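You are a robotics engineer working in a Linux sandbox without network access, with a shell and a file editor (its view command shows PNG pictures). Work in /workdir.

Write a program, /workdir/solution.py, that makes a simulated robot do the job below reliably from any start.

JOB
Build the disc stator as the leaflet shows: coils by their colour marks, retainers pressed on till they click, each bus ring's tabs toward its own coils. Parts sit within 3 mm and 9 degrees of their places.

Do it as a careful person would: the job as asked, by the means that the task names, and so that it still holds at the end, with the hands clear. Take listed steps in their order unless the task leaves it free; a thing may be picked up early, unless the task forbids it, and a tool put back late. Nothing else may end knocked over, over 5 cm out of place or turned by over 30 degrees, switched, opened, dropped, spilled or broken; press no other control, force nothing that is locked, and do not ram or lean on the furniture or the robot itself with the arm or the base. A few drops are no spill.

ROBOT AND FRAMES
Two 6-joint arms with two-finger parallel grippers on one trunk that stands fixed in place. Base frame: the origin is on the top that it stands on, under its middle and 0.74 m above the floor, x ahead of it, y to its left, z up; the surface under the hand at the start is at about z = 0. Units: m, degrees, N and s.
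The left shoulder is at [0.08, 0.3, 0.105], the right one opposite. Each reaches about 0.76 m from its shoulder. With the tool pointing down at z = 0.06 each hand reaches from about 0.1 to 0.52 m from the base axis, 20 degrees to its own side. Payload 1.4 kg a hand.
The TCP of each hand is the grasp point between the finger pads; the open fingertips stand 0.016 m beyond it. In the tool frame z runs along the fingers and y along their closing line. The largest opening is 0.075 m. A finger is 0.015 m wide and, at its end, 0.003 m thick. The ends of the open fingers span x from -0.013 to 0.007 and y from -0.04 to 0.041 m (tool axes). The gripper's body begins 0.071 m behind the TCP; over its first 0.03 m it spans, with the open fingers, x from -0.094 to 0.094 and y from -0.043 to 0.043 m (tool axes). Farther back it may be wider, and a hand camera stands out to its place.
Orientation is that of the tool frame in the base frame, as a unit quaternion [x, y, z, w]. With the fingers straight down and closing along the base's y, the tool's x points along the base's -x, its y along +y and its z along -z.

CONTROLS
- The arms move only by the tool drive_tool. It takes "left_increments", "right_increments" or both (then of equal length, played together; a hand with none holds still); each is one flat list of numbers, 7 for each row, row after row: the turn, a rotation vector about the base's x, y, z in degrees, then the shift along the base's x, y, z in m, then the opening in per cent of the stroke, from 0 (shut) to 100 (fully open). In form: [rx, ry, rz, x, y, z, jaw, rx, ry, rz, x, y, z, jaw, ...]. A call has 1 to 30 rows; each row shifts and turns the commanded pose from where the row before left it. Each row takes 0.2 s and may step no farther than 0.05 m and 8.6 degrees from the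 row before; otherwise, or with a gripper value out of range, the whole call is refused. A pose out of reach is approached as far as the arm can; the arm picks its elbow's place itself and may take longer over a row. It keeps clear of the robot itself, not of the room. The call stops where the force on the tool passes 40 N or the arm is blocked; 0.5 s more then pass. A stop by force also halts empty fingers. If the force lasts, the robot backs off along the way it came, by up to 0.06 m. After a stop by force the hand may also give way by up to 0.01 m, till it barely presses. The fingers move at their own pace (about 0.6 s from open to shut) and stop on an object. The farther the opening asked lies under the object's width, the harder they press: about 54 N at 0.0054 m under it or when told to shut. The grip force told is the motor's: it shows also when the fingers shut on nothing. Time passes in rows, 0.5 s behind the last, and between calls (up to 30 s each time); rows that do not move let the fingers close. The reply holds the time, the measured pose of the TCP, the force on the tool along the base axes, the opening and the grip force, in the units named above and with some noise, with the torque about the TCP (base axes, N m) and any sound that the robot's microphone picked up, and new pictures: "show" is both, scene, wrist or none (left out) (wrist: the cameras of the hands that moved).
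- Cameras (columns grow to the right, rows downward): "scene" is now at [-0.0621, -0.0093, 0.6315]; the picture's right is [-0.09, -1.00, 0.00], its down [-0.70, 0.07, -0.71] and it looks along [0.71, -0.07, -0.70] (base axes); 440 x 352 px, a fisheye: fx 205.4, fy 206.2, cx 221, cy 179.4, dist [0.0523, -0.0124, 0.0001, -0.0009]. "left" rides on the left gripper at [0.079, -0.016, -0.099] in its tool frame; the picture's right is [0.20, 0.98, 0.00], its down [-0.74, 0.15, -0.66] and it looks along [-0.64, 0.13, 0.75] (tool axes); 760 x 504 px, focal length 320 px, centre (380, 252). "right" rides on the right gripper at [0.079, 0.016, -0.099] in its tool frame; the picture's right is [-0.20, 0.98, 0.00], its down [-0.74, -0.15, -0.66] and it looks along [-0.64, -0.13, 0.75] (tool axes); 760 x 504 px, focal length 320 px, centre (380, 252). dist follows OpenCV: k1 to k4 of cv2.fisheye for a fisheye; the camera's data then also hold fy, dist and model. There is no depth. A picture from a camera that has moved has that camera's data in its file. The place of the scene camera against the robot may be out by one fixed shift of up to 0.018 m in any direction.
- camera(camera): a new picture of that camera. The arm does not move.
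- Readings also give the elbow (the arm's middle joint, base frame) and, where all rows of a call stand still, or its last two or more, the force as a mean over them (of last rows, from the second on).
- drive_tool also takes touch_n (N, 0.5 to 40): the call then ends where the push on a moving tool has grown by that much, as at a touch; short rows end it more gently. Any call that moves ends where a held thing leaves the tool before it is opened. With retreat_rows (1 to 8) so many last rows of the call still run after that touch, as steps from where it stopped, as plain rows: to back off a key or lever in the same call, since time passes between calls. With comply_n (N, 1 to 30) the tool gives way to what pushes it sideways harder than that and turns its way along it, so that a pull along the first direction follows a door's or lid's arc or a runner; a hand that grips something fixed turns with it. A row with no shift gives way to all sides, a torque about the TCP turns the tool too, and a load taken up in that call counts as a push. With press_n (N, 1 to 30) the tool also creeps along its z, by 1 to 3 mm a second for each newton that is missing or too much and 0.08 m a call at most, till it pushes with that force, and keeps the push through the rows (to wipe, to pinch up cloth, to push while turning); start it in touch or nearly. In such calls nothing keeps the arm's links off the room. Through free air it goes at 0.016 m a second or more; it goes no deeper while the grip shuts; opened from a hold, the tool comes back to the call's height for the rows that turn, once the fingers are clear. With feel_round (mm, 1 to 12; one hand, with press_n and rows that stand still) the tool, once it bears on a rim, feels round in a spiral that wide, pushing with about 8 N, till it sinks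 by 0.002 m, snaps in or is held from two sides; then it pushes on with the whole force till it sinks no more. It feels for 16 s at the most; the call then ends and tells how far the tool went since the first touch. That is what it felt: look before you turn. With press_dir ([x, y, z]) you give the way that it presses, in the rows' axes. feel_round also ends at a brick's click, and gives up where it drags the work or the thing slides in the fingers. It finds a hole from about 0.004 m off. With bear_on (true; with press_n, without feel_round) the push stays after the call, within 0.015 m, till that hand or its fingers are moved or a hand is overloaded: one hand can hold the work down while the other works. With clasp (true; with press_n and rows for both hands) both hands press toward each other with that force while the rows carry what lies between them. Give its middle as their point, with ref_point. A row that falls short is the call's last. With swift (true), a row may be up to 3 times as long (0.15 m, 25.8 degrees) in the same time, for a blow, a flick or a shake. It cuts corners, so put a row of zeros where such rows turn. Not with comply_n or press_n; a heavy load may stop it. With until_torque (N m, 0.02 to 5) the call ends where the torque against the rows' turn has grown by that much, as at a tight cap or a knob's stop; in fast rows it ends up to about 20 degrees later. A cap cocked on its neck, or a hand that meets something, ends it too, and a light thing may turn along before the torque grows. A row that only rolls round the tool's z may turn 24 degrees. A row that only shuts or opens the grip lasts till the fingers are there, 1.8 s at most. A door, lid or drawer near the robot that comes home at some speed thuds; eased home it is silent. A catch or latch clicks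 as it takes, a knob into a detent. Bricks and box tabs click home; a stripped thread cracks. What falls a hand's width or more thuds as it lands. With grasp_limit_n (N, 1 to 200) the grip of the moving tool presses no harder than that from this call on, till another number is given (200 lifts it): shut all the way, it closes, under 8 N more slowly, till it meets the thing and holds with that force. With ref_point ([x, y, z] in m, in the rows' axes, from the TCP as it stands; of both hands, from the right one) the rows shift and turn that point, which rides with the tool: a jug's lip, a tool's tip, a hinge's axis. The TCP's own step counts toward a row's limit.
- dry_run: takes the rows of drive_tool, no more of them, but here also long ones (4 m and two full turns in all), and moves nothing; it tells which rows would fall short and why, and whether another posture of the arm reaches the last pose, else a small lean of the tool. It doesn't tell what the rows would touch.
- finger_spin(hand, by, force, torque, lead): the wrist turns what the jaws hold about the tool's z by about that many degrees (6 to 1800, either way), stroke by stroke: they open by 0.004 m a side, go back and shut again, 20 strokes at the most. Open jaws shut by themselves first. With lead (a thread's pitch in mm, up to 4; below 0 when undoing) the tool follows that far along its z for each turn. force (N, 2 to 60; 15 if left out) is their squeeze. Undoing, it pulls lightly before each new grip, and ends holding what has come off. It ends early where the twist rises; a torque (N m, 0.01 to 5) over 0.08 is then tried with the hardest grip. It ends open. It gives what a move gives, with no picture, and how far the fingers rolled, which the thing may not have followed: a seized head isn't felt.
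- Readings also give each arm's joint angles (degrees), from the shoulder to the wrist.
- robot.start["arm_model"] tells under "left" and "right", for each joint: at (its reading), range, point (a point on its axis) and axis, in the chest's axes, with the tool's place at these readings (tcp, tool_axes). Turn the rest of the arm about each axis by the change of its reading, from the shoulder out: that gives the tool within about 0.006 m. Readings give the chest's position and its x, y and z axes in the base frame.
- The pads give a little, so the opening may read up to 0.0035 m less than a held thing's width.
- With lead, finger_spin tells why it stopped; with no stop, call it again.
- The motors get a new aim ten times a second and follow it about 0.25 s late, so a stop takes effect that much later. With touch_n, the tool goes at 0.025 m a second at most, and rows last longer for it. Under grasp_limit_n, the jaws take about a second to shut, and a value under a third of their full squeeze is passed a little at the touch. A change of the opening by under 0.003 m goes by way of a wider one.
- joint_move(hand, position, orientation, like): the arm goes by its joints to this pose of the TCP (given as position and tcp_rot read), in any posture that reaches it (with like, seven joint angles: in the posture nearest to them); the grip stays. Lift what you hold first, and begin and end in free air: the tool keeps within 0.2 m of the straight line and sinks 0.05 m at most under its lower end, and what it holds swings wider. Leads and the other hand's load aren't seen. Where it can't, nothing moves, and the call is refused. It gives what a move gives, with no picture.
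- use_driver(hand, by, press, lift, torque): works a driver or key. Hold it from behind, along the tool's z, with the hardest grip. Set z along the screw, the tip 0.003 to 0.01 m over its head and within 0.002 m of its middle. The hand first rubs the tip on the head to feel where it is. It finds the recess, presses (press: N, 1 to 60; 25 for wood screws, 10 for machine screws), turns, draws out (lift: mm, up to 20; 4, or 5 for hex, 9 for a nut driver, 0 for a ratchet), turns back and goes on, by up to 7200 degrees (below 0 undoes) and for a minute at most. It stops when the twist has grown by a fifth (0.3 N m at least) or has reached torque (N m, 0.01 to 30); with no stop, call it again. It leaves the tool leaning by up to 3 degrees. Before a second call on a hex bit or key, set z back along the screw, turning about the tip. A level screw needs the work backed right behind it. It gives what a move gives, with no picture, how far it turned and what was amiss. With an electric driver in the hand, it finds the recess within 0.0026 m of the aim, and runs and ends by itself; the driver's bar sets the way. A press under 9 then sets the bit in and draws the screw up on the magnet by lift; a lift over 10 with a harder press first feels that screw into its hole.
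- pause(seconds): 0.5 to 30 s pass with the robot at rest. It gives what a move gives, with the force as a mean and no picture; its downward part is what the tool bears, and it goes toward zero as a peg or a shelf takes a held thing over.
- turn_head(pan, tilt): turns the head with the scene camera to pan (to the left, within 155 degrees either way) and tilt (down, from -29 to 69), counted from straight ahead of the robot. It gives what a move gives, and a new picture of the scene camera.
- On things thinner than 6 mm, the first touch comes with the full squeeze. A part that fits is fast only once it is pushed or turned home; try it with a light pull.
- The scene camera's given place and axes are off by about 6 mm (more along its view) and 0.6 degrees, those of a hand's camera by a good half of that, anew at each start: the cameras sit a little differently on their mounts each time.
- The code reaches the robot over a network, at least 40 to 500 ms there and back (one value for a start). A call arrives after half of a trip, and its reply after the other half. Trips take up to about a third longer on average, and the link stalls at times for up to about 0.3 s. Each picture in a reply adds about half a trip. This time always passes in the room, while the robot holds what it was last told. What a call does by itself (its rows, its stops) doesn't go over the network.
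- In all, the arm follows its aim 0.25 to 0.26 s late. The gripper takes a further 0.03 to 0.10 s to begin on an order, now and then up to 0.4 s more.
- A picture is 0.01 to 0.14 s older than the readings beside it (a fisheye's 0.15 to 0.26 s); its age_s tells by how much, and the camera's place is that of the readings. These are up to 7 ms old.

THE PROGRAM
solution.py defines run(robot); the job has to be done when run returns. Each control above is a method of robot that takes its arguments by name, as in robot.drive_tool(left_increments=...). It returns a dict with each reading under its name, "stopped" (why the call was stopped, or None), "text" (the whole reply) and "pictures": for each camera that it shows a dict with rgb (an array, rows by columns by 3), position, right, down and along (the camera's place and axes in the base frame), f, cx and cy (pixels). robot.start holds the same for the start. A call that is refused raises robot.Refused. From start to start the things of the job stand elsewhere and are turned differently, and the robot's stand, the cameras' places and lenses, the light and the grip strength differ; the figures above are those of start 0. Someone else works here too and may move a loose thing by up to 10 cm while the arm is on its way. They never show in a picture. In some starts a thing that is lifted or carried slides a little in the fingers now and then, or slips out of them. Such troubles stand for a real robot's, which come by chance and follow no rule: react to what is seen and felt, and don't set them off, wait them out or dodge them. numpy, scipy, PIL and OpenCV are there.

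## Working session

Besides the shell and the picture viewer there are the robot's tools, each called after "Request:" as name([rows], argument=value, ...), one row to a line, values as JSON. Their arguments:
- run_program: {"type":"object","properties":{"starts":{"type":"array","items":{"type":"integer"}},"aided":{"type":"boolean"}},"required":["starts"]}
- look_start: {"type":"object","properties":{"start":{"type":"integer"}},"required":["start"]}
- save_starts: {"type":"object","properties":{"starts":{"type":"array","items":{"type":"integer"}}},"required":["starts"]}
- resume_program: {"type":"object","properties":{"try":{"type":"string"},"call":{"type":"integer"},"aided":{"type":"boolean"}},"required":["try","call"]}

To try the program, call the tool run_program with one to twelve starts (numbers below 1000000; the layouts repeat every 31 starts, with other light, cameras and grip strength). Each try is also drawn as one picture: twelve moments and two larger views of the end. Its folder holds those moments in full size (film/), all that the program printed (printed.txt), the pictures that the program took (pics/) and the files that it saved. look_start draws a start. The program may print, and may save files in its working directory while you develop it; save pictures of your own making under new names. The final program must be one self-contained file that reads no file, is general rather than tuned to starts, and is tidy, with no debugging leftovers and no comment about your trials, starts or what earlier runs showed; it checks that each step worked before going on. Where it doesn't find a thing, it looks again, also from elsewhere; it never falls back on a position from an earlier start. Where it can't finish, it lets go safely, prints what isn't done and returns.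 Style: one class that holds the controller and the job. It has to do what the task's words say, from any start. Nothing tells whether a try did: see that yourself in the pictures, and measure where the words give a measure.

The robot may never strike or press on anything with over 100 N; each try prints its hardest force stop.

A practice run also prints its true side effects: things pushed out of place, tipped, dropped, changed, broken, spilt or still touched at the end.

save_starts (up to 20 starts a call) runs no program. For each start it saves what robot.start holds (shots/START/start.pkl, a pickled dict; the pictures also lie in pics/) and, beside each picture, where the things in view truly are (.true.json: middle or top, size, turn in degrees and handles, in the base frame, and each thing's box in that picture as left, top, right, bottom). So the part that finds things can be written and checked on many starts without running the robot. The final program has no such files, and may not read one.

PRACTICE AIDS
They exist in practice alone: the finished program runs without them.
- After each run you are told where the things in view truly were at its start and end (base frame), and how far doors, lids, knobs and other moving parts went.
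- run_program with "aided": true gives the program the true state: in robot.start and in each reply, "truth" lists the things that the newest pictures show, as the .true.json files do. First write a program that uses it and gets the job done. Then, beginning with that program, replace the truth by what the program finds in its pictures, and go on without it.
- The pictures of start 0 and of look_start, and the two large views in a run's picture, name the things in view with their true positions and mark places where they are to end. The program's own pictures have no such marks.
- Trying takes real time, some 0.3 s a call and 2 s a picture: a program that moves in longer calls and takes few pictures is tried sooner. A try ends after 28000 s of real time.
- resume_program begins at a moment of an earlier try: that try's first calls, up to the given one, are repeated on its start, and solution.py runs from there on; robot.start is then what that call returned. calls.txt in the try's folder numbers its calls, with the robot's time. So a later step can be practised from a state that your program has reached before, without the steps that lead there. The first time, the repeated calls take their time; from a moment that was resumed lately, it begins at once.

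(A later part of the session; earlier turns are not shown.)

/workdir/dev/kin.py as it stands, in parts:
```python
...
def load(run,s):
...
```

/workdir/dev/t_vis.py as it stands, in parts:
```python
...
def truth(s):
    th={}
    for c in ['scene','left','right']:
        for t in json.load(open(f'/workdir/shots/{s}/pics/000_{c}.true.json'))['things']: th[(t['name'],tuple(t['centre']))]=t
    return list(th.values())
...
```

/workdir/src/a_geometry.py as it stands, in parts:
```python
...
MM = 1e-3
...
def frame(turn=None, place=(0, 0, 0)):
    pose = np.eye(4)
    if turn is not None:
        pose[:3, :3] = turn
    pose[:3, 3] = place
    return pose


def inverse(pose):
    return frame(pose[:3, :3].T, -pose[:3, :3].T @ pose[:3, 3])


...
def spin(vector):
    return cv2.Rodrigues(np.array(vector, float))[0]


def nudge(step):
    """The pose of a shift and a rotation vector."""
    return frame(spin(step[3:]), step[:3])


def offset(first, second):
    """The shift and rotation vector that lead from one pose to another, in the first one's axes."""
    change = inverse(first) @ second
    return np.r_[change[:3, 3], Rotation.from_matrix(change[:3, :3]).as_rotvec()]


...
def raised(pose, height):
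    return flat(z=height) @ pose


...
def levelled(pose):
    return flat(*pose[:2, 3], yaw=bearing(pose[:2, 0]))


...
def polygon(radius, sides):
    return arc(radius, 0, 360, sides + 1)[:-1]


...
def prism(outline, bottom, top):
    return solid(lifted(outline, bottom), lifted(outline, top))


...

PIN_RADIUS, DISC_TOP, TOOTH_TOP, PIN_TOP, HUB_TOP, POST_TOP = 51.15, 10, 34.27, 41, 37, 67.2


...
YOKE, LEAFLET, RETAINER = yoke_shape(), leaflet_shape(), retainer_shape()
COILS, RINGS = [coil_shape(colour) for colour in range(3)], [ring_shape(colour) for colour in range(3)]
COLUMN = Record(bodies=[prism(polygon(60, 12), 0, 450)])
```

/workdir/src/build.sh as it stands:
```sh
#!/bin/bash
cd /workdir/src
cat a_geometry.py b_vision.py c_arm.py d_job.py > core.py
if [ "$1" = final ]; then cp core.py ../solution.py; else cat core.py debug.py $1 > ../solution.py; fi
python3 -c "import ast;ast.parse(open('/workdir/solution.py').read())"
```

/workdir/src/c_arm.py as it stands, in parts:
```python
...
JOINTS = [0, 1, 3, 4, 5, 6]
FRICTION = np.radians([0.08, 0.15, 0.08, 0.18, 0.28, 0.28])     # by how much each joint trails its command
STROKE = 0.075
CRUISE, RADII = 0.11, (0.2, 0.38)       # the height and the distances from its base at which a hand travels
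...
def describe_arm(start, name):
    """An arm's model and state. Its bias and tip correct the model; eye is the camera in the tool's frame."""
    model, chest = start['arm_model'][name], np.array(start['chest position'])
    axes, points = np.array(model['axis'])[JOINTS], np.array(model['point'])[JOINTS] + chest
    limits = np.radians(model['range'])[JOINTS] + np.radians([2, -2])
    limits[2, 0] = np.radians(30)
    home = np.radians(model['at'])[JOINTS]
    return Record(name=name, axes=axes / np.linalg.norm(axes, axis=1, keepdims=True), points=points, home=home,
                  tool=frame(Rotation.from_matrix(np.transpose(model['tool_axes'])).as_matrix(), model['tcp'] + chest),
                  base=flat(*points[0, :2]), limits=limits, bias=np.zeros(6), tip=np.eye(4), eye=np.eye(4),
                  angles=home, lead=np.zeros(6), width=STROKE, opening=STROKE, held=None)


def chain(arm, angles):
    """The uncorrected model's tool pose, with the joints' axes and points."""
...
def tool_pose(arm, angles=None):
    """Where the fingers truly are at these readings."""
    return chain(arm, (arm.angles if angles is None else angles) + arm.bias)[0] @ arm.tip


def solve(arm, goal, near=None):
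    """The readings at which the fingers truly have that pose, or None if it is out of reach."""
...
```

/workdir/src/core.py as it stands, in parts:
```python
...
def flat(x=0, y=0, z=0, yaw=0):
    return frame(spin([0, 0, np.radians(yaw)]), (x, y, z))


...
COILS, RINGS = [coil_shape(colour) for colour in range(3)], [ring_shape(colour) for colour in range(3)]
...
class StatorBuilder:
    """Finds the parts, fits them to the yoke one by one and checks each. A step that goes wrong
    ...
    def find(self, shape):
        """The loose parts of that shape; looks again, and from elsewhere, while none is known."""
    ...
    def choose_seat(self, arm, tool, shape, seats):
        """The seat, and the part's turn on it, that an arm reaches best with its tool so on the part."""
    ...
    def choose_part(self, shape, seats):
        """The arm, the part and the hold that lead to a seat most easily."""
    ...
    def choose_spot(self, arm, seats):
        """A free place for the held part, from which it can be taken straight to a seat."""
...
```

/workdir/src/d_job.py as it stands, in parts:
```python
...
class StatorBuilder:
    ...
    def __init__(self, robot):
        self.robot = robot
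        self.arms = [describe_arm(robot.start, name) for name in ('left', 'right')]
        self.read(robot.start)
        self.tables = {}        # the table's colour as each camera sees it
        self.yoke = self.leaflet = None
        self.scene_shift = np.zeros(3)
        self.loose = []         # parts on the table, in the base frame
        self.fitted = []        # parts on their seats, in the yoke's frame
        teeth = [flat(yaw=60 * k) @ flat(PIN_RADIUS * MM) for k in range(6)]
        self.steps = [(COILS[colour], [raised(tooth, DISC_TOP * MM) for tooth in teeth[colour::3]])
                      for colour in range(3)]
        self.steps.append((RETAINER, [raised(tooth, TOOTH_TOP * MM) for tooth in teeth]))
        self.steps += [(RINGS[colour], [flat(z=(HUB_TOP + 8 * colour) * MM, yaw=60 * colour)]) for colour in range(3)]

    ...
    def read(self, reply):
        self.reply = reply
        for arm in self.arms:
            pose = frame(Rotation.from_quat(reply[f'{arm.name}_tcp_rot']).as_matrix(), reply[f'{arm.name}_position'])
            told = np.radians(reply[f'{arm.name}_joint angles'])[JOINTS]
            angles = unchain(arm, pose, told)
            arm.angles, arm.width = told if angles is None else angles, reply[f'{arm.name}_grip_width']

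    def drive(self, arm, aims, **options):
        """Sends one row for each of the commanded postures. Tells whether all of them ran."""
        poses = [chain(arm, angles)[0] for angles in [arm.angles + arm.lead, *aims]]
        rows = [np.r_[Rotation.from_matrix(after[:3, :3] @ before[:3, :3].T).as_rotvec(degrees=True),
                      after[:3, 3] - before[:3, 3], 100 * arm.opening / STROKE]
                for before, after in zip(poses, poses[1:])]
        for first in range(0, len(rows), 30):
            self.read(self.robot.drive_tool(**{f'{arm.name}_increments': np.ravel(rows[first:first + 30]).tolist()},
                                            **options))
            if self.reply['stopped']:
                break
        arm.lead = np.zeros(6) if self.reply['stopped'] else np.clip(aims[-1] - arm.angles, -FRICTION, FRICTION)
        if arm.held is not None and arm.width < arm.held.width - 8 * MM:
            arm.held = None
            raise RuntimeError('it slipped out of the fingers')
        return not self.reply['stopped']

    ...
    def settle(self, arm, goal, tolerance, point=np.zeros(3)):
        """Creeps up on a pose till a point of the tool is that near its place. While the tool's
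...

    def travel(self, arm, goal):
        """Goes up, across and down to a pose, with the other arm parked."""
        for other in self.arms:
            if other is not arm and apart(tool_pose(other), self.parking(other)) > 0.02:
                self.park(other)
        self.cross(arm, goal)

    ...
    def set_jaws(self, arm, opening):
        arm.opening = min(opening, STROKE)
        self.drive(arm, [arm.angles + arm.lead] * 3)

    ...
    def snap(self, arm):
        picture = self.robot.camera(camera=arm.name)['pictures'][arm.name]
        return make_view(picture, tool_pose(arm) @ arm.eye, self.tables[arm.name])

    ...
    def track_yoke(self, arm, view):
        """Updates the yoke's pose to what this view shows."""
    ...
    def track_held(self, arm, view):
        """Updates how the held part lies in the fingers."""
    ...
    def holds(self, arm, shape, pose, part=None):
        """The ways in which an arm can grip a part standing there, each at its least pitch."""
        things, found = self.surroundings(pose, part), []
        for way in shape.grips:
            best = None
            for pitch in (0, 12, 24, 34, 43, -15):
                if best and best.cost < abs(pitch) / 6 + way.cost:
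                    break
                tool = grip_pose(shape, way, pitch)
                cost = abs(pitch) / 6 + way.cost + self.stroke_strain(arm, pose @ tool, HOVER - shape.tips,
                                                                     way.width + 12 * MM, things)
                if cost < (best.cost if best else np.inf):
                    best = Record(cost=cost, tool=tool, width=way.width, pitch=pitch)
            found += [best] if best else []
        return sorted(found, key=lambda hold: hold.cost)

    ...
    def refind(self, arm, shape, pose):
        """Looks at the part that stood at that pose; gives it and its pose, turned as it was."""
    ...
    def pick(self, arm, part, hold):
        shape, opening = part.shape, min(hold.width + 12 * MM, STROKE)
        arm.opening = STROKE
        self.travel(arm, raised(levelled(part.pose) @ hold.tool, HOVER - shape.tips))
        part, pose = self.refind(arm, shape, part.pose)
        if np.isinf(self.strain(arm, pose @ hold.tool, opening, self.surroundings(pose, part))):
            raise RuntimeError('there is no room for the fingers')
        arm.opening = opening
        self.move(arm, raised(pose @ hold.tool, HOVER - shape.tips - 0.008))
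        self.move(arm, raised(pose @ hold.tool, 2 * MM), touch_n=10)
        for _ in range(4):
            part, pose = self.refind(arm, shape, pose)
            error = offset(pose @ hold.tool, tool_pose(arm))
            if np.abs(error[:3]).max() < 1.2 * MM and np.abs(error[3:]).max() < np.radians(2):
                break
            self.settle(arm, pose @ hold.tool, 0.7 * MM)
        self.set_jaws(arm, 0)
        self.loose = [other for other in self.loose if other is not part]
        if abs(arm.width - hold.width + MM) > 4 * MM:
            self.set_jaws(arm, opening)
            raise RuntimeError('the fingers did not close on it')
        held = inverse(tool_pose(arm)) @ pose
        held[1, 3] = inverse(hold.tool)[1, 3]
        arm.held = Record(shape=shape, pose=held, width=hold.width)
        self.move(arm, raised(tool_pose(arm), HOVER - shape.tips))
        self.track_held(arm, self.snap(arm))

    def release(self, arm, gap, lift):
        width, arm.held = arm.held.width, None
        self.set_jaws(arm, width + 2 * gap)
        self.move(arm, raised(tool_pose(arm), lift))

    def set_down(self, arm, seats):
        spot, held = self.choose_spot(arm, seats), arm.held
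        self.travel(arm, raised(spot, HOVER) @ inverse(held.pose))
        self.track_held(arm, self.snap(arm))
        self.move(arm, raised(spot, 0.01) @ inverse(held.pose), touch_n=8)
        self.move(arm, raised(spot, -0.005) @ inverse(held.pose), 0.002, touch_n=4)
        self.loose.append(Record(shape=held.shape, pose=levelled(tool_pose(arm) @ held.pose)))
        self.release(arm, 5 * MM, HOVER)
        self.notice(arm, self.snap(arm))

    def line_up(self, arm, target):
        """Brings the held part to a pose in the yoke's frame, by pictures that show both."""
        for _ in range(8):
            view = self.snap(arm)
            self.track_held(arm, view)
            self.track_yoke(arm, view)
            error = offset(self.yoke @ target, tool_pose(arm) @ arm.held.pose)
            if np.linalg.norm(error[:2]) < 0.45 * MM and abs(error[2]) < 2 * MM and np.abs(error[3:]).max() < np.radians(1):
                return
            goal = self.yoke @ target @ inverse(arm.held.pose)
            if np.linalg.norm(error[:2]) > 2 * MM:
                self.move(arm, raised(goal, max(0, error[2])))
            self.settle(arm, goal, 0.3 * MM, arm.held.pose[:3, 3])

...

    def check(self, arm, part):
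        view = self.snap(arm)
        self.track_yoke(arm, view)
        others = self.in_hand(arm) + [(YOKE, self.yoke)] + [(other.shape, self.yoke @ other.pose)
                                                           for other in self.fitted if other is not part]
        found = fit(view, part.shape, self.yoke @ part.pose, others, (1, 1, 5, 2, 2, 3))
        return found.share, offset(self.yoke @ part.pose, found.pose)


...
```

```bash
cd /workdir; tail -n +45 runs/011_start0/printed.txt | cut -c1-170; cat runs/010_start0/printed.txt | cut -c1-200 | sed -n 40,140p
```

```text
40.5 cmd [2.86 3.34 0.  ] pos [ 3.3  2.2 -0.2] qc [-0.66  0.03 -0.05  0.02  0.   -0.66] q [-0.66  0.2  -0.18 -0.12 -0.1  -0.47]
41.4 cmd [2.6  3.04 0.  ] pos [ 2.6  1.8 -0.4] qc [-0.6   0.03 -0.04  0.01  0.   -0.6 ] q [-0.46  0.1  -0.18 -0.12 -0.1  -0.37]
42.3 cmd [2.34 2.74 0.  ] pos [ 2.9  2.  -0.2] qc [-0.54  0.03 -0.04  0.01  0.   -0.54] q [-0.56  0.2  -0.18 -0.12 -0.1  -0.37]
43.2 cmd [2.08 2.43 0.  ] pos [ 2.5  1.4 -0.1] qc [-0.48  0.02 -0.03  0.01  0.   -0.48] q [-0.46  0.2  -0.28 -0.12 -0.1  -0.37]
44.2 cmd [1.82 2.13 0.  ] pos [2.4 1.5 0.1] qc [-0.42  0.02 -0.03  0.01  0.   -0.42] q [-0.46  0.1  -0.28 -0.02 -0.1  -0.37]
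45.1 cmd [1.56 1.82 0.  ] pos [ 2.4  1.5 -0.1] qc [-0.36  0.02 -0.02  0.01  0.   -0.36] q [-0.46  0.1  -0.18 -0.02 -0.1  -0.37]
46.0 cmd [1.3  1.52 0.  ] pos [ 2.   1.1 -0.2] qc [-0.3   0.01 -0.02  0.01  0.   -0.3 ] q [-0.36  0.1  -0.18 -0.02 -0.1  -0.37]
46.9 cmd [1.04 1.22 0.  ] pos [ 2.   1.1 -0.1] qc [-0.24  0.01 -0.02  0.01  0.   -0.24] q [-0.36  0.1  -0.18 -0.02 -0.1  -0.37]
47.8 cmd [0.78 0.91 0.  ] pos [ 1.8  0.9 -0.1] qc [-0.18  0.01 -0.01  0.    0.   -0.18] q [-0.26  0.1  -0.18 -0.02 -0.1  -0.37]
48.7 cmd [0.52 0.61 0.  ] pos [ 1.4  0.4 -0.1] qc [-0.12  0.01 -0.01  0.    0.   -0.12] q [-0.16  0.1  -0.18 -0.02 -0.1  -0.37]
49.7 cmd [0.26 0.3  0.  ] pos [ 1.  -0.1  0.1] qc [-0.06  0.   -0.01  0.    0.   -0.06] q [-0.16  0.1  -0.18 -0.02 -0.1  -0.37]
50.6 cmd [ 0. -0.  0.] pos [ 0.6 -0.2 -0.4] qc [0. 0. 0. 0. 0. 0.] q [-0.06  0.1  -0.08 -0.12 -0.1  -0.37]

52.1 cmd [0. 4. 0.] pos [-0.6  2.9 -1.4] qc [-0.47 -0.59  0.85 -0.26  0.   -0.47] q [-0.26 -0.3   0.72 -0.22 -0.1  -0.37]
58.8 cmd [0.  5.2 0. ] pos [-0.7  3.  -1.4] qc [-0.61 -0.77  1.1  -0.33  0.   -0.61] q [-0.26 -0.3   0.82 -0.22 -0.1  -0.37]
65.6 cmd [0.  6.4 0. ] pos [-0.7  3.1 -1.3] qc [-0.75 -0.95  1.35 -0.41  0.   -0.75] q [-0.26 -0.3   0.82 -0.32 -0.1  -0.37]

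67.5 cmd [0.  6.4 6. ] pos [0.  2.6 3.8] qc [-0.75 -0.96  0.02  0.95  0.   -0.75] q [-0.36 -0.6  -0.08  0.38 -0.1  -0.37]
69.4 cmd [0.  6.4 0. ] pos [-0.7  3.4  0.1] qc [-0.75 -0.95  1.35 -0.41  0.   -0.75] q [-0.36 -0.5   0.72 -0.12 -0.1  -0.37]
71.3 cmd [0.  6.4 6. ] pos [1.5 1.6 5.4] qc [-0.75 -0.96  0.02  0.95  0.   -0.75] q [-0.36 -0.4  -0.78  0.68 -0.1  -0.37]
73.3 cmd [0.  6.4 0. ] pos [-1.2  3.1 -0.5] qc [-0.75 -0.95  1.35 -0.41  0.   -0.75] q [-0.26 -0.5   0.92 -0.22 -0.1  -0.37]
75.2 cmd [0.  6.4 6. ] pos [0.3 2.4 5.3] qc [-0.75 -0.96  0.02  0.95  0.   -0.75] q [-0.36 -0.5  -0.48  0.78 -0.1  -0.37]
77.1 cmd [0.  6.4 0. ] pos [-1.2  3.7 -0.9] qc [-0.75 -0.95  1.35 -0.41  0.   -0.75] q [-0.36 -0.6   1.02 -0.22 -0.1  -0.37]
79.0 cmd [0.  6.4 6. ] pos [0.2 2.9 4.7] qc [-0.75 -0.96  0.02  0.95  0.   -0.75] q [-0.36 -0.5  -0.28  0.68 -0.1  -0.37]
81.0 cmd [0.  6.4 0. ] pos [-0.4  2.8  1. ] qc [-0.75 -0.95  1.35 -0.41  0.   -0.75] q [-0.26 -0.5   0.52 -0.02 -0.1  -0.37]
#53 t=112.5 choose left red coil [ 279.8  259.8    1.  -112.1    0.4] pitch 0 w 0.033 cost 0.0 cpu 0.0
  #56 refind [ 279.   260.2    1.1 -112.     0.4] tool [279.1 261.3  61.6 157.8   0.3]
  #58 {'touch_n': 10} F [-0.8, 0.3, 1.0] z 0.0257 w 0.045 
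  #59 refind [ 278.3  259.5    1.  -112.4    0.4] tool [276.6 260.9  27.6 157.9   0.6]
  #62 held [-0.01  0.05  0.19 -0.02  0.1   0.34] 0.94 68 w 0.0326
#62 insert left seat [-51.2   0.   10.  180.    0. ] held [  0.1  -2.6  26.2 -89.7   0.2]
  #64 held [-0.03 -0.16  0.16 -0.09  0.17  0.04] 0.92 67 w 0.0326
     yoke [323.7  83.5   0.5  90.5   0.2] 1.00 259 ERR [ 2.18 -1.07 34.83 -0.51  0.25  0.15]
  #72 held [-0.02 -0.11  0.07 -0.11  0.14 -0.1 ] 0.85 62 w 0.0326
     yoke [322.5  82.3   0.9  90.3   0.4] 1.00 257 ERR [-0.71  0.21 26.49  0.06  0.09 -0.23]
  #79 held [-0.02 -0.09  0.15 -0.04  0.06  0.06] 0.92 67 w 0.0326
     yoke [321.8  82.3   0.5  90.2   0.2] 1.00 255 ERR [ 1.3   0.67 28.61  0.31 -0.14 -0.32]
  #82 held [ 0.02 -0.05  0.06  0.05  0.    0.01] 0.89 65 w 0.0326
     yoke [322.2  82.8   0.5  90.4   0.3] 0.99 254 ERR [ 0.41 -0.49 26.78  0.1   0.08 -0.31]
  #89 held [-0.02 -0.06  0.01 -0.15  0.05  0.09] 0.86 63 w 0.0326
     yoke [322.5  82.4   0.9  90.3   0.4] 1.00 259 ERR [-0.67 -1.68 25.83 -0.18 -0.06  0.17]
  #92 held [ 0.02  0.02  0.02  0.04 -0.03 -0.05] 0.95 69 w 0.0326
     yoke [322.8  83.1   0.4  90.4   0.3] 1.00 256 ERR [ 0.48 -0.35 27.44  0.03 -0.29  0.13]
  #99 held [-0.01  0.    0.   -0.04 -0.01 -0.05] 0.86 63 w 0.0326
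     yoke [322.7  83.2   0.9  90.3   0.3] 1.00 258 ERR [-1.4  -0.91 25.78 -0.38  0.36  0.05]
  #106 held [ 0.    0.01  0.   -0.03  0.01 -0.01] 0.95 69 w 0.0326
     yoke [322.3  82.6   0.4  90.3   0.2] 1.00 252 ERR [ 0.61  0.95 29.54  0.12 -0.11 -0.29]
  #113 {'touch_n': 10} F [-1.1, 1.6, 0.0] z 0.0385 w 0.0326 stopped in row 12 (left hand): the force on the tool changed by as much as was asked; the commanded pose now lies on the row's line, as far 
  #114 held [0.05 0.05 0.07 0.36 0.   0.15] 0.92 67 w 0.0326
     yoke [322.2  83.    0.4  90.3   0.2] 0.99 257 ERR [ 0.   -0.31  2.37  0.4  -0.34  0.18]
  #116 held [-0.05 -0.06 -0.05 -0.23  0.03 -0.05] 0.93 68 w 0.0326
     yoke [321.9  82.7   0.9  90.3   0.3] 1.00 257 ERR [-0.01 -0.49 26.53 -0.04 -0.16  0.18]
  #123 held [ 0.02  0.03 -0.02  0.02 -0.03 -0.07] 0.89 65 w 0.0326
     yoke [322.3  82.8   0.9  90.2   0.3] 1.00 260 ERR [-0.22 -0.8  26.67 -0.43  0.17  0.1 ]
  #130 held [ 0.01  0.   -0.   -0.02  0.01  0.  ] 0.90 66 w 0.0326
     yoke [323.   83.2   0.9  90.4   0.2] 1.00 254 ERR [ 0.16 -0.22 27.47  0.28  0.03 -0.19]
  #131 {'touch_n': 10} F [1.1, 0.5, 0.0] z 0.0386 w 0.0326 stopped in row 12 (left hand): the force on the tool changed by as much as was asked; the commanded pose now lies on the row's line, as far a
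  #132 held [0.01 0.05 0.08 0.31 0.06 0.11] 0.89 65 w 0.0326
     yoke [321.9  82.5   0.8  90.2   0.2] 0.99 262 ERR [-0.15 -0.27  2.17  0.53 -0.2  -0.14]
  #134 held [-0.02 -0.07 -0.07 -0.25 -0.07  0.05] 0.93 68 w 0.0326
     yoke [322.2  82.7   1.3  90.2   0.2] 1.00 256 ERR [ 0.85 -0.02 27.32  0.17 -0.17 -0.19]
  #141 held [ 0.01  0.03 -0.03 -0.06 -0.03 -0.07] 0.92 67 w 0.0326
     yoke [322.   82.5   1.   90.2   0.1] 1.00 256 ERR [ 0.83 -0.32 27.79  0.    0.11 -0.29]
  #148 held [ 0.01  0.02 -0.02 -0.01 -0.04 -0.03] 0.93 68 w 0.0326
     yoke [322.6  82.3   1.   90.2   0.3] 0.99 251 ERR [ 0.77 -0.18 28.02  0.19  0.27 -0.42]
  #155 held [-0.01  0.    0.    0.03 -0.01 -0.08] 0.92 67 w 0.0326
     yoke [322.1  82.7   0.5  90.3   0.2] 1.00 251 ERR [ 1.8   1.09 29.62  0.62 -0.09 -0.46]
  #163 held [ 0.04 -0.    0.   -0.02 -0.04  0.05] 0.93 68 w 0.0326
     yoke [322.1  82.5   0.9  90.4   0.3] 1.00 256 ERR [ 0.77 -0.35 27.39 -0.15 -0.04 -0.28]
  #170 held [ 0.   -0.03  0.03 -0.03 -0.01  0.  ] 0.93 68 w 0.0326
     yoke [322.6  82.8   0.9  90.4   0.3] 1.00 259 ERR [-0.28 -1.59 26.63 -0.31  0.06 -0.28]
  #172 held [-0.01  0.02 -0.    0.    0.   -0.09] 0.93 68 w 0.0326
     yoke [323.   83.4   0.7  90.5   0.3] 1.00 255 ERR [ 0.46 -0.69 27.49 -0.17 -0.08 -0.35]
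  #176 held [ 0.03 -0.01  0.01  0.04 -0.03  0.08] 0.95 69 w 0.0326
     yoke [322.9  83.2   0.6  90.3   0.2] 1.00 256 ERR [ 0.01  0.16 27.61 -0.08 -0.14 -0.21]
  #177 {'touch_n': 10} F [-1.7, 0.9, 0.5] z 0.0384 w 0.0326 stopped in row 13 (left hand): the force on the tool changed by as much as was asked; the commanded pose now lies on the row's line, as far 
  #178 held [-0.01  0.04  0.05  0.28  0.09  0.22] 0.92 67 w 0.0326
     yoke [322.7  83.6   0.7  90.5   0.2] 0.99 267 ERR [-0.16 -0.06  1.94 -0.09 -0.21 -0.04]
     yoke [323.2  83.5   1.1  90.4   0.3] 0.99 314 
  #181 CHECK 0.93 [-0.3  -0.    2.18 -0.07  0.26 -0.06]
Fitted a red coil.
#181 t=288.8 choose left red coil [484.5 361.2   0.1 -96.3   0.5] pitch 0 w 0.033 cost 1.1 cpu 0.0
  #183 refind [487.3 361.2   1.5 -96.5   0.4] tool [482.5 363.   61.1 173.9   0.3]
  #185 {'touch_n': 10} F [-2.4, -0.9, -0.6] z 0.0299 w 0.0448 
  #186 refind [486.8 360.1   1.7 -96.8   0.5] tool [486.1 361.5  31.6 173.7   0.5]
  #193 refind [486.9 361.    1.9 -96.6   0.4] tool [484.5 360.   28.6 173.2   0.4]
  #196 held [ 0.03  0.45  0.67 -0.    0.17 -0.17] 0.90 66 w 0.0324
#196 set down
  spot [350.  280.    0.   -3.7   0. ] cpu 0.1
  #198 held [-0.03  0.01  0.08  0.09  0.1   0.11] 0.95 69 w 0.0324
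  #199 {'touch_n': 8} F [0.2, -1.1, -0.2] z 0.0354 w 0.0324 
  #200 {'touch_n': 4} F [-1.1, -0.3, 1.0] z 0.0277 w 0.0324 stopped in row 6 (left hand): the force on the tool changed by as much as was asked; the commanded pose now lies on the row's line, as far a
#203 t=324.7 choose left red coil [351.9 280.1   1.   -4.1   0.2] pitch 0 w 0.033 cost 0.0 cpu 0.1
  #206 refind [352.4 282.2   0.8  -4.3   0.4] tool [351.8 281.8  63.2  85.9   0.4]
  #208 {'touch_n': 10} F [-0.6, 0.2, 0.9] z 0.0244 w 0.0452 
  #209 refind [351.6 282.4   1.4  -4.2   0.6] tool [352.5 283.1  28.   85.5   0.8]
  #212 held [-0.07  0.5   0.06  0.1   0.16  0.47] 0.95 72 w 0.0325
#212 insert left seat [51.2  0.  10.   0.   0. ] held [ 0.   1.1 26.3 89.5  0.1]
  #214 held [-0.13  0.29  0.24  0.21  0.17 -0.14] 0.99 75 w 0.0325
     yoke [322.3  83.1  -0.5  90.4   0.1] 1.00 211 ERR [-0.2  -0.74 38.34  0.39  0.05  0.02]
  #221 held [-0.11  0.2   0.2   0.15  0.19  0.02] 0.97 74 w 0.0325
     yoke [321.6  82.5   0.1  90.2   0.1] 0.98 193 ERR [ 0.31  0.65 26.56 -0.07 -0.06  0.23]
  #228 held [-0.05  0.13  0.13  0.07  0.09 -0.08] 0.95 72 w 0.0325
     yoke [322.1  83.8  -0.1  90.4   0.1] 0.98 183 ERR [-1.29 -0.12 27.79 -0.31  0.2  -0.01]
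  #235 held [-0.04  0.04  0.07  0.03  0.03 -0.  ] 0.95 72 w 0.0325
     yoke [322.3  84.1  -0.2  90.4   0.1] 0.98 184 ERR [-0.7  -1.03 27.98 -0.36  0.24  0.34]
  #242 held [-0.    0.02  0.04 -0.01  0.03  0.02] 0.96 73 w 0.0325
     yoke [321.5  83.3  -0.2  90.2   0. ] 0.98 191 ERR [-0.28 -1.04 27.19 -0.25  0.18  0.42]
  #246 held [-0.    0.01  0.01  0.03  0.   -0.04] 0.96 73 w 0.0325
     yoke [322.2  83.4   0.2  90.3   0.1] 0.98 183 ERR [-0.05  0.51 26.99 -0.07  0.13  0.28]
  #250 held [-0.    0.02  0.02 -0.01  0.    0.01] 0.96 73 w 0.0325
     yoke [322.5  84.    0.   90.4   0. ] 0.99 184 ERR [-0.32  0.04 27.44 -0.2   0.18  0.29]
  #251 {'touch_n': 10} F [0.5, -0.4, -0.7] z 0.0373 w 0.0325 stopped in row 12 (left hand): the force on the tool changed by as much as was asked; the commanded pose now lies on the row's line, as far
  #252 held [ 0.1  -0.2  -0.06 -0.19 -0.33  0.1 ] 0.92 70 w 0.0325
     yoke [322.   83.7  -0.2  90.3   0. ] 0.97 195 ERR [-0.03  0.66  2.48 -0.35  0.07  0.49]
  #254 held [-0.02  0.16 -0.    0.15  0.16 -0.11] 0.93 71 w 0.0325
     yoke [322.2  84.    0.1  90.3   0. ] 0.98 185 ERR [-0.84 -0.61 27.35 -0.23  0.26  0.35]
  #261 held [-0.03  0.04  0.03  0.08  0.04  0.02] 0.93 71 w 0.0325
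     yoke [321.8  83.3  -0.   90.3   0. ] 0.98 193 ERR [-0.1  -1.2  28.11  0.22 -0.15 -0.26]
  #268 held [-0.02  0.01  0.04  0.01  0.03 -0.  ] 0.96 73 w 0.0325
     yoke [321.7  83.    0.   90.2   0. ] 0.98 189 ERR [-0.32 -1.33 27.58 -0.25 -0.28 -0.  ]
  #275 held [-0.02  0.02  0.02  0.    0.05 -0.07] 0.95 72 w 0.0325
     yoke [322.5  83.5   0.   90.4   0.1] 0.98 180 ERR [-0.16  0.8  26.72 -0.22 -0.21 -0.1 ]
  #280 held [ 0.02 -0.   -0.01 -0.02 -0.01 -0.  ] 0.95 72 w 0.0325
     yoke [321.9  83.4  -0.2  90.4   0. ] 0.99 188 ERR [ 0.03 -0.57 27.59 -0.44 -0.16  0.03]
  #287 held [-0.    0.01 -0.01  0.02 -0.02 -0.04] 0.96 73 w 0.0325
```

```bash
cd /workdir/src; cp -r /workdir/src /workdir/src_v1; python3 - <<'EOF'
import re
p='c_arm.py'; s=open(p).read()
s=s.replace("FRICTION = np.radians([0.08, 0.15, 0.08, 0.18, 0.28, 0.28])     # by how much each joint trails its command\n","")
s=s.replace("angles=home, lead=np.zeros(6), width","angles=home, width")
open(p,'w').write(s)
p='a_geometry.py'; s=open(p).read()
s=s.replace("COLUMN = Record(bodies=[prism(polygon(60, 12), 0, 450)])","COLUMN = Record(bodies=[prism(polygon(48, 12), 0, 450)])")
s=s.replace("PIN_RADIUS, DISC_TOP, TOOTH_TOP, PIN_TOP, HUB_TOP, POST_TOP = 51.15, 10, 34.27, 41, 37, 67.2","PIN_RADIUS, DISC_TOP, TOOTH_TOP, PIN_TOP, HUB_TOP, POST_TOP = 51.15, 10, 34.27, 41, 37, 67.2\nCOIL_SEAT = 12.1")
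open(p,'w').write(s)
p='d_job.py'; s=open(p).read()
a=s.index("    def drive(self, arm, aims"); b=s.index("    def travel(self")
s=s[:a]+'''    def drive(self, arm, postures, **options):
        """Sends one row for each posture, in the robot's steps of 0.1 mm and 0.1 degrees. Tells
        whether all of them ran."""
        rows, at = [], chain(arm, arm.angles)[0]
        for pose in (chain(arm, angles)[0] for angles in postures):
            turn = Rotation.from_matrix(pose[:3, :3] @ at[:3, :3].T).as_rotvec(degrees=True).round(1)
            shift = (pose[:3, 3] - at[:3, 3]).round(4)
            at = frame(spin(np.radians(turn)) @ at[:3, :3], at[:3, 3] + shift)
            rows.append([*turn, *shift, 100 * arm.opening / STROKE])
        for first in range(0, len(rows), 30):
            increments = {f'{arm.name}_increments': np.ravel(rows[first:first + 30]).tolist()}
            self.read(self.robot.drive_tool(**increments, **options))
            if self.reply['stopped']:
                break
        if arm.held is not None and arm.width < arm.held.width - 8 * MM:
            arm.held = None
            raise RuntimeError('it slipped out of the fingers')
        return not self.reply['stopped']

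    def follow(self, arm, path, pace=0.04, **options):
        """Eases through the postures, at most so far a row."""
        knots = [arm.angles]
        for angles in path:
            knots += list(np.linspace(knots[-1], angles, 2 + int(np.abs(angles - knots[-1]).max() / 0.05))[1:])
        poses = [chain(arm, angles)[0] for angles in knots]
        steps = np.array([offset(before, after) for before, after in zip(poses, poses[1:])])
        lengths = np.maximum(np.linalg.norm(steps[:, :3], axis=1), 0.32 * np.linalg.norm(steps[:, 3:], axis=1))
        along = np.r_[0, np.cumsum(lengths + 1e-9)]
        speeds = np.arange(1., int(along[-1] / pace) + 4)
        stations = np.cumsum(np.minimum(np.minimum(speeds, speeds[::-1]), 3))
        stations *= along[-1] / stations[-1]
        return self.drive(arm, np.transpose([np.interp(stations, along, joint) for joint in np.transpose(knots)]),
                          **options)

    def move(self, arm, *goals, pace=0.01, **options):
        """Goes straight from pose to pose. Tells whether it got to the last without a stop."""
        path = [arm.angles]
        for start, goal in zip((tool_pose(arm),) + goals, goals):
            change = offset(start, goal)
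            for share in np.linspace(0, 1, 2 + int(np.linalg.norm(change[:3]) / 0.01))[1:]:
                path.append(solve(arm, start @ nudge(share * change), path[-1]))
                if path[-1] is None:
                    raise RuntimeError('the way is out of reach')
        return self.follow(arm, path[1:], pace, **options)

    def approach(self, arm, goal):
        """Comes down onto a pose close by, as the sticky joints then come to rest alike each time."""
        start = tool_pose(arm)
        above = raised(goal, max(5 * MM, start[2, 3] - goal[2, 3] - 2 * MM))
        self.move(arm, above, goal, pace=0.003)

'''+s[b:]
s=s.replace("self.drive(arm, [arm.angles + arm.lead] * 3)","self.drive(arm, [arm.angles] * 3)")
s=s.replace("[raised(tooth, DISC_TOP * MM) for tooth in teeth[colour::3]]","[raised(tooth, COIL_SEAT * MM) for tooth in teeth[colour::3]]")
s=s.replace("for pitch in (0, 12, 24, 34, 43, -15):","for pitch in (0, 12, -15, 24, -30, 34, 43):")
s=s.replace('''        self.move(arm, raised(pose @ hold.tool, 2 * MM), touch_n=10)
        for _ in range(4):
            part, pose = self.refind(arm, shape, pose)
            error = offset(pose @ hold.tool, tool_pose(arm))
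            if np.abs(error[:3]).max() < 1.2 * MM and np.abs(error[3:]).max() < np.radians(2):
                break
            self.settle(arm, pose @ hold.tool, 0.7 * MM)
''','''        self.move(arm, raised(pose @ hold.tool, MM), touch_n=10)
        for _ in range(4):
            part, pose = self.refind(arm, shape, pose)
            error = offset(pose @ hold.tool, tool_pose(arm))
            if np.abs(error[:3]).max() < 2 * MM and np.abs(error[3:]).max() < np.radians(2.5):
                break
            self.approach(arm, pose @ hold.tool)
''')
s=s.replace("self.move(arm, raised(spot, -0.005) @ inverse(held.pose), 0.002, touch_n=4)","self.move(arm, raised(spot, -0.005) @ inverse(held.pose), pace=0.002, touch_n=4)")
a=s.index("    def line_up(self"); b=s.index("    def check(self")
s=s[:a]+'''    def misplacement(self, arm, target):
        """How the held part lies off a pose in the yoke's frame, by a new picture that shows both."""
        view = self.snap(arm)
        self.track_held(arm, view)
        self.track_yoke(arm, view)
        return offset(self.yoke @ target, tool_pose(arm) @ arm.held.pose)

    def line_up(self, arm, target):
        """Brings the held part to a pose in the yoke's frame."""
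        for attempt in range(8):
            error = self.misplacement(arm, target)
            if (np.linalg.norm(error[:2]) < (0.6 + 0.1 * attempt) * MM and abs(error[2]) < 2.5 * MM
                    and np.abs(error[3:]).max() < np.radians(1.5)):
                return
            left = error * np.r_[[0.25 * (np.linalg.norm(error[:2]) < 2 * MM)] * 2, 0, 0, 0, 0]
            self.approach(arm, self.yoke @ target @ nudge(left) @ inverse(arm.held.pose))

    def height_over(self, arm, seat):
        return offset(self.yoke @ seat, tool_pose(arm) @ arm.held.pose)[2]

    def insert(self, arm, seat):
        shape = arm.held.shape
        drop = shape.entry + 3 * MM - seat[2, 3]
        self.travel(arm, levelled(self.yoke) @ raised(seat, drop + 9 * MM) @ inverse(arm.held.pose))
        for attempt in range(4):
            self.line_up(arm, raised(seat, drop))
            self.move(arm, raised(tool_pose(arm), -self.height_over(arm, seat) - 6 * MM), pace=0.003, touch_n=6)
            height = self.misplacement(arm, seat)[2]
            if shape is RETAINER and height < 6 * MM:
                for force in (10, 16, 22, 28):
                    self.move(arm, raised(tool_pose(arm), -0.02), pace=0.002, touch_n=force)
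                    clicked = 'click' in self.reply['text']
                    height = self.misplacement(arm, seat)[2]
                    if clicked:
                        break
            if height < 3.5 * MM:
                break
            self.move(arm, raised(tool_pose(arm), drop + 5 * MM - height))
        else:
            raise RuntimeError('it does not go onto its seat')
        self.release(arm, 3 * MM, drop + 9 * MM)
        self.fitted.append(Record(shape=shape, pose=seat))
        self.check(arm, self.fitted[-1])

'''+s[b:]
open(p,'w').write(s)
EOF
./build.sh; cat ../dev/t_cam.py | head -30; sed -n 1,30p ../dev/t_vis.py
```

```text
import pickle,time,json
exec(open('/workdir/src/core.py').read())
np.set_printoptions(suppress=True,linewidth=200,precision=2)
class R:
    Refused=KeyError
for s in range(31):
    r=R(); r.start=pickle.load(open(f'/workdir/shots/{s}/start.pkl','rb')); b=StatorBuilder(r); o=[]
    for arm in b.arms:
        p=r.start['pictures'][arm.name]; eye=inverse(tool_pose(arm))@given_pose(p); t=make_view(p,given_pose(p)).table
        v=make_view(p,eye,t); F=finger_shape(arm.width)
        sc,g=search(v,F,[np.eye(4)],grid(1.5*MM,12*MM,12*MM,12*MM),MM)[0]; f=fit(v,F,g,[],(5,5,5,.25,.25,.25))
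        o+=[t.round(),'%.2f %.2f'%(sc,f.share),f.pose[:3,3]*1e3]
    print(s,*o)
import sys,pickle,json,time
exec(open('/workdir/src/a_geometry.py').read()); exec(open('/workdir/src/b_vision.py').read())
sys.path.insert(0,'/workdir/dev'); from mont import mont
np.set_printoptions(suppress=True,linewidth=200,precision=2)
def truth(s):
    th={}
    for c in ['scene','left','right']:
        for t in json.load(open(f'/workdir/shots/{s}/pics/000_{c}.true.json'))['things']: th[(t['name'],tuple(t['centre']))]=t
    return list(th.values())
if __name__=='__main__':
  out=[]
  for s in range(31):
    st=pickle.load(open(f'/workdir/shots/{s}/start.pkl','rb')); T=truth(s)
    p=st['pictures']['scene']; v=make_view(p,given_pose(p)); t=time.time()
    y=search(v,YOKE,[flat(0.33,0.05,yaw=a) for a in range(0,180,12)],grid(0.008,0.22,0.4,0),0.007)
    l=search(v,LEAFLET,[flat(0.58,0.1,yaw=a) for a in range(-24,25,3)],grid(0.007,0.15,0.35,0),0.01)
    ty=([a for a in T if 'yoke' in a['name']]+[dict(centre=[0,0])])[0]; tl=[a for a in T if 'leaf' in a['name']]
    msg=''
    if tl:
        f=flat(*tl[0]['centre'][:2],yaw=tl[0]['yaw']+90)@flat(-0.0965); o=offset(f,l[0][1]); msg=str(o[:2]*1e3)+' %.0f'%np.degrees(o[5])
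    print(s,v.table,'yoke %.2f'%y[0][0],(y[0][1][:2,3]-ty['centre'][:2])*1e3,round(bearing(y[0][1][:2,0])),'leaf %.2f'%l[0][0],msg,'%.1fs'%(time.time()-t))
    im=cv2.resize(p['rgb'],None,fx=1.5,fy=1.5)
    for sh,po in((YOKE,y[0][1]),(LEAFLET,l[0][1])):
        for u in image_of(v,apply(po,sh.edges[:,:3]))[0][::2]: cv2.circle(im,tuple((u*1.5).round().astype(int)),1,(0,255,0),-1)
    for u in image_of(v,apply(l[0][1],np.array([[0.18,y,0.265] for y in(-.21,0,.21)])))[0]: cv2.circle(im,tuple((u*1.5).round().astype(int)),2,(255,0,255),-1)
    for k in range(4):
        for b in blobs(v,k,[(LEAFLET,l[0][1])]):
            if apart(b,y[0][1])>0.1: cv2.circle(im,tuple((image_of(v,b[None,:3,3]+(0,0,0.012))[0][0]*1.5).round().astype(int)),9,[(255,0,0),(255,255,0),(0,128,255),(255,255,255)][k],1)
    out.append(im)
  mont([out[i] for i in (0,4,12,13,17,24,27,29,10)],'/workdir/view/a.png',3)
```

```bash
cd /workdir; python3 - <<'EOF'
import sys; sys.path.insert(0,'dev')
from t_vis import truth
for t in truth(0): print({k:v for k,v in t.items() if k!='box'})
EOF
sed -n 22,40p runs/010_start0/printed.txt
```

```text
{'name': 'red coil', 'centre': [0.279, 0.255, 0.016], 'size': [0.033, 0.057, 0.031], 'yaw': -112.0, 'tilt': 0, 'foot_top_z': [0.0, 0.031]}
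{'name': 'blue coil', 'centre': [0.295, 0.453, 0.016], 'size': [0.033, 0.057, 0.031], 'yaw': -147.0, 'tilt': 0, 'foot_top_z': [0.0, 0.031]}
{'name': 'blue coil', 'centre': [0.404, 0.217, 0.016], 'size': [0.033, 0.057, 0.031], 'yaw': -14.0, 'tilt': 0, 'foot_top_z': [0.0, 0.031]}
{'name': 'red coil', 'centre': [0.487, 0.355, 0.016], 'size': [0.033, 0.057, 0.031], 'yaw': -97.0, 'tilt': 0, 'foot_top_z': [0.0, 0.031]}
{'name': 'yellow coil', 'centre': [0.399, 0.371, 0.016], 'size': [0.033, 0.057, 0.031], 'yaw': -2.0, 'tilt': 0, 'foot_top_z': [0.0, 0.031]}
{'name': 'red bus ring', 'centre': [0.536, -0.26, 0.004], 'size': [0.066, 0.044, 0.008], 'yaw': 101.0, 'tilt': 0, 'foot_top_z': [0.0, 0.008]}
{'name': 'yellow bus ring', 'centre': [0.337, -0.374, 0.004], 'size': [0.066, 0.044, 0.008], 'yaw': 71.0, 'tilt': 0, 'foot_top_z': [0.0, 0.008]}
{'name': 'blue bus ring', 'centre': [0.193, -0.174, 0.004], 'size': [0.066, 0.044, 0.008], 'yaw': -128.0, 'tilt': 0, 'foot_top_z': [0.0, 0.008]}
{'name': 'coil retainer', 'centre': [0.187, 0.02, 0.006], 'size': [0.028, 0.028, 0.012], 'yaw': 146.0, 'tilt': 0, 'foot_top_z': [0.0, 0.012]}
{'name': 'coil retainer', 'centre': [0.394, -0.1, 0.006], 'size': [0.028, 0.028, 0.012], 'yaw': -157.0, 'tilt': 0, 'foot_top_z': [0.0, 0.012]}
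{'name': 'coil retainer', 'centre': [0.26, -0.099, 0.006], 'size': [0.028, 0.028, 0.012], 'yaw': 152.0, 'tilt': 0, 'foot_top_z': [0.0, 0.012]}
{'name': 'coil retainer', 'centre': [0.383, -0.152, 0.006], 'size': [0.028, 0.028, 0.012], 'yaw': -175.0, 'tilt': 0, 'foot_top_z': [0.0, 0.012]}
{'name': 'coil retainer', 'centre': [0.491, -0.116, 0.006], 'size': [0.028, 0.028, 0.012], 'yaw': -172.0, 'tilt': 0, 'foot_top_z': [0.0, 0.012]}
{'name': 'coil retainer', 'centre': [0.312, -0.204, 0.006], 'size': [0.028, 0.028, 0.012], 'yaw': -123.0, 'tilt': 0, 'foot_top_z': [0.0, 0.012]}
{'name': 'stator yoke', 'centre': [0.32, 0.08, 0.034], 'size': [0.18, 0.18, 0.067], 'yaw': -90.0, 'tilt': 0, 'foot_top_z': [0.0, 0.067]}
{'name': 'leaflet', 'centre': [0.648, 0.08, 0.133], 'size': [0.42, 0.193, 0.265], 'yaw': -86.0, 'tilt': 0, 'foot_top_z': [0.0, 0.265]}
  #44 look [395.2 -96.9   0.    0.    0. ]
  #47 look [ 488.5 -112.9    0.     0.     0. ]
  #49 look [ 191.4 -165.9    0.     0.     0. ]
  #51 look [ 269.4 -558.1    0.     0.     0. ]
leaflet [558.3  75.4   0.    5.2   0. ] 
    red coil[484.5 361.2   0.1 -96.3   0.5] 
    yellow coil[397.4 377.3   0.4  -1.6   0.6] 
    blue coil[ 294.3  457.8    2.3 -146.9    0.3] 
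    red coil[ 279.8  259.8    1.  -112.1    0.4] 
    blue coil[405.2 221.8  -0.4 -14.1   0.1] 
    retainer[190.9  21.7   0.8  -8.6   0.2] 
    retainer[262.2 -99.5  -0.8   4.9   0.1] 
    retainer[ 315.4 -203.2   -0.4    6.4    0. ] 
    retainer[ 387.6 -150.7   -0.8   -0.     0. ] 
    red bus ring[ 542.1 -256.9    0.1  101.6    0.3] 
    retainer[ 494.4 -113.    -0.4   -3.     0.4] 
    yellow bus ring[ 344.5 -373.8   -0.    71.8    0.2] 
    blue bus ring[ 196.7 -174.4   -0.1   52.5    0.1]
#53 t=112.5 choose left red coil [ 279.8  259.8    1.  -112.1    0.4] pitch 0 w 0.033 cost 0.0 cpu 0.0
```

```bash
cd /workdir; cat > dev/t_plan.py <<'EOF'
import pickle,time,json,sys
exec(open('/workdir/src/core.py').read())
np.set_printoptions(suppress=True,linewidth=200,precision=2)
def truth(s):
    th={}
    for c in ['scene','left','right']:
        for t in json.load(open(f'/workdir/shots/{s}/pics/000_{c}.true.json'))['things']: th[(t['name'],tuple(t['centre']))]=t
    return list(th.values())
class R:
    Refused=KeyError
S={x.name:x for x in COILS+RINGS}; S['coil retainer']=RETAINER
def setup(s,seed=None):
    r=R(); r.start=pickle.load(open(f'/workdir/shots/{s}/start.pkl','rb')); b=StatorBuilder(r)
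    b.leaflet=flat(0.9,0)
    for t in truth(s):
        p=flat(*t['centre'][:2],yaw=t['yaw'])
        if 'yoke' in t['name']: b.yoke=p
        elif 'leaf' in t['name']: b.leaflet=flat(*t['centre'][:2],yaw=t['yaw']+90)@flat(-0.0965)
        elif t['name'] in S: b.loose.append(Record(shape=S[t['name']],pose=p))
    if seed is not None:
        g=np.random.default_rng(seed*100+s)
        for a in b.arms: a.bias=np.radians(g.normal(size=6)*[.6,.6,.6,1.2,2,2])
    return b
if __name__=='__main__':
  seed=int(sys.argv[1]) if len(sys.argv)>1 else None
  for s in range(31):
    b=setup(s,seed); b.find=lambda sh:[p for p in b.loose if p.shape is sh]; msg=[]; t=time.time()
    for shape,seats in b.steps:
        n=0
        while seats and b.find(shape):
            n+=1
            try: arm,part,hold=b.choose_part(shape,seats)
            except RuntimeError as e:
                msg.append('\n  FAIL %s %s\n'%(shape.name,[p.pose[:2,3]*1e3 for p in b.find(shape)])); break
            b.loose=[p for p in b.loose if p is not part]
            arm.held=Record(shape=shape,pose=inverse(hold.tool),width=hold.width)
            cost,seat,turn=b.choose_seat(arm,hold.tool,shape,seats)
            tag=arm.name[0]+(str(hold.pitch) if hold.pitch else '')+('(%.0f)'%hold.cost if hold.cost>6 else '')
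            if np.isinf(cost):
                b.loose.append(Record(shape=shape,pose=b.choose_spot(arm,seats))); msg.append(tag+'>')
                if n>14: msg.append('LOOP'); break
            else:
                seats[:]=[o for o in seats if o is not seat]; b.fitted.append(Record(shape=shape,pose=seat@flat(yaw=turn))); msg.append(tag+('[%.0f]'%cost if cost>3 else '')+' ')
            arm.held=None
        msg.append('|')
    print(s,''.join(msg),'%.0fs'%(time.time()-t))
EOF
python3 dev/t_plan.py
```

```text
0 l l>l |l |l[4] l[4] |l l[6] r[7] r[8] r>l[6] r>l[6] |r12 |r[7] |l12[5] | 32s
1 l l24>l |l l |l[4] l[4] |l[6] l[6] l[6] r[7] r[7] r>l[6] |r[4] |r[7] |r>l[5] | 42s
2 l l |l[4] l-15[6] |l[4] |l l[6] l[6] r[7] r[7] r>l[6] |r[4] |r[7] |l24>l[5] | 26s
3 l l-15(6) |l l12 |l[4] |l l[6] l[6] l[6] l[6] r>l[6] |r>l[3] |r>l[5] |r>l[5] | 29s
4 l l>l |l12 l-15 |l[4] l[4] |l[6] l[6] r[7] r[7] l[6] r>l[6] |r[4] |r[7] |r>l[5] | 38s
5 l l |l l-30(19)>l |l[4] |l l[6] l[6] r[7] r>l[6] r>l[6] |r[4] |r[7] |r>l[5] | 35s
6 l l12 |l l-15[6] |l[4] |l l[6] l[6] l[6] l[6] r[6] |r>l[3] |r[6] |l[5] | 22s
7 l |l l |l l>l[4] |l l[6] l[6] l[6] l[6] l-15[6] |r>l[3] |r>l[5] |l12[5] | 22s
8 l l |l l |l[4] l[4] |l[6] l[6] l[6] r[7] r[7] l-15[6] |r[4] |r[7] |r>l[5] | 34s
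9 l l>l |l l |l[4] l[4] |l[6] l[6] r[7] r[7] l-15[6] r>l[6] |r[4] |r-30>l[5] |r>l[5] | 38sTraceback (most recent call last):
  File "/workdir/dev/t_plan.py", line 32, in <module>
    try: arm,part,hold=b.choose_part(shape,seats)
                       ~~~~~~~~~~~~~^^^^^^^^^^^^^
  File "<string>", line 944, in choose_part
  File "<string>", line 900, in holds
  File "<string>", line 724, in surroundings
  File "<string>", line 71, in apart
TypeError: 'NoneType' object is not subscriptable
```

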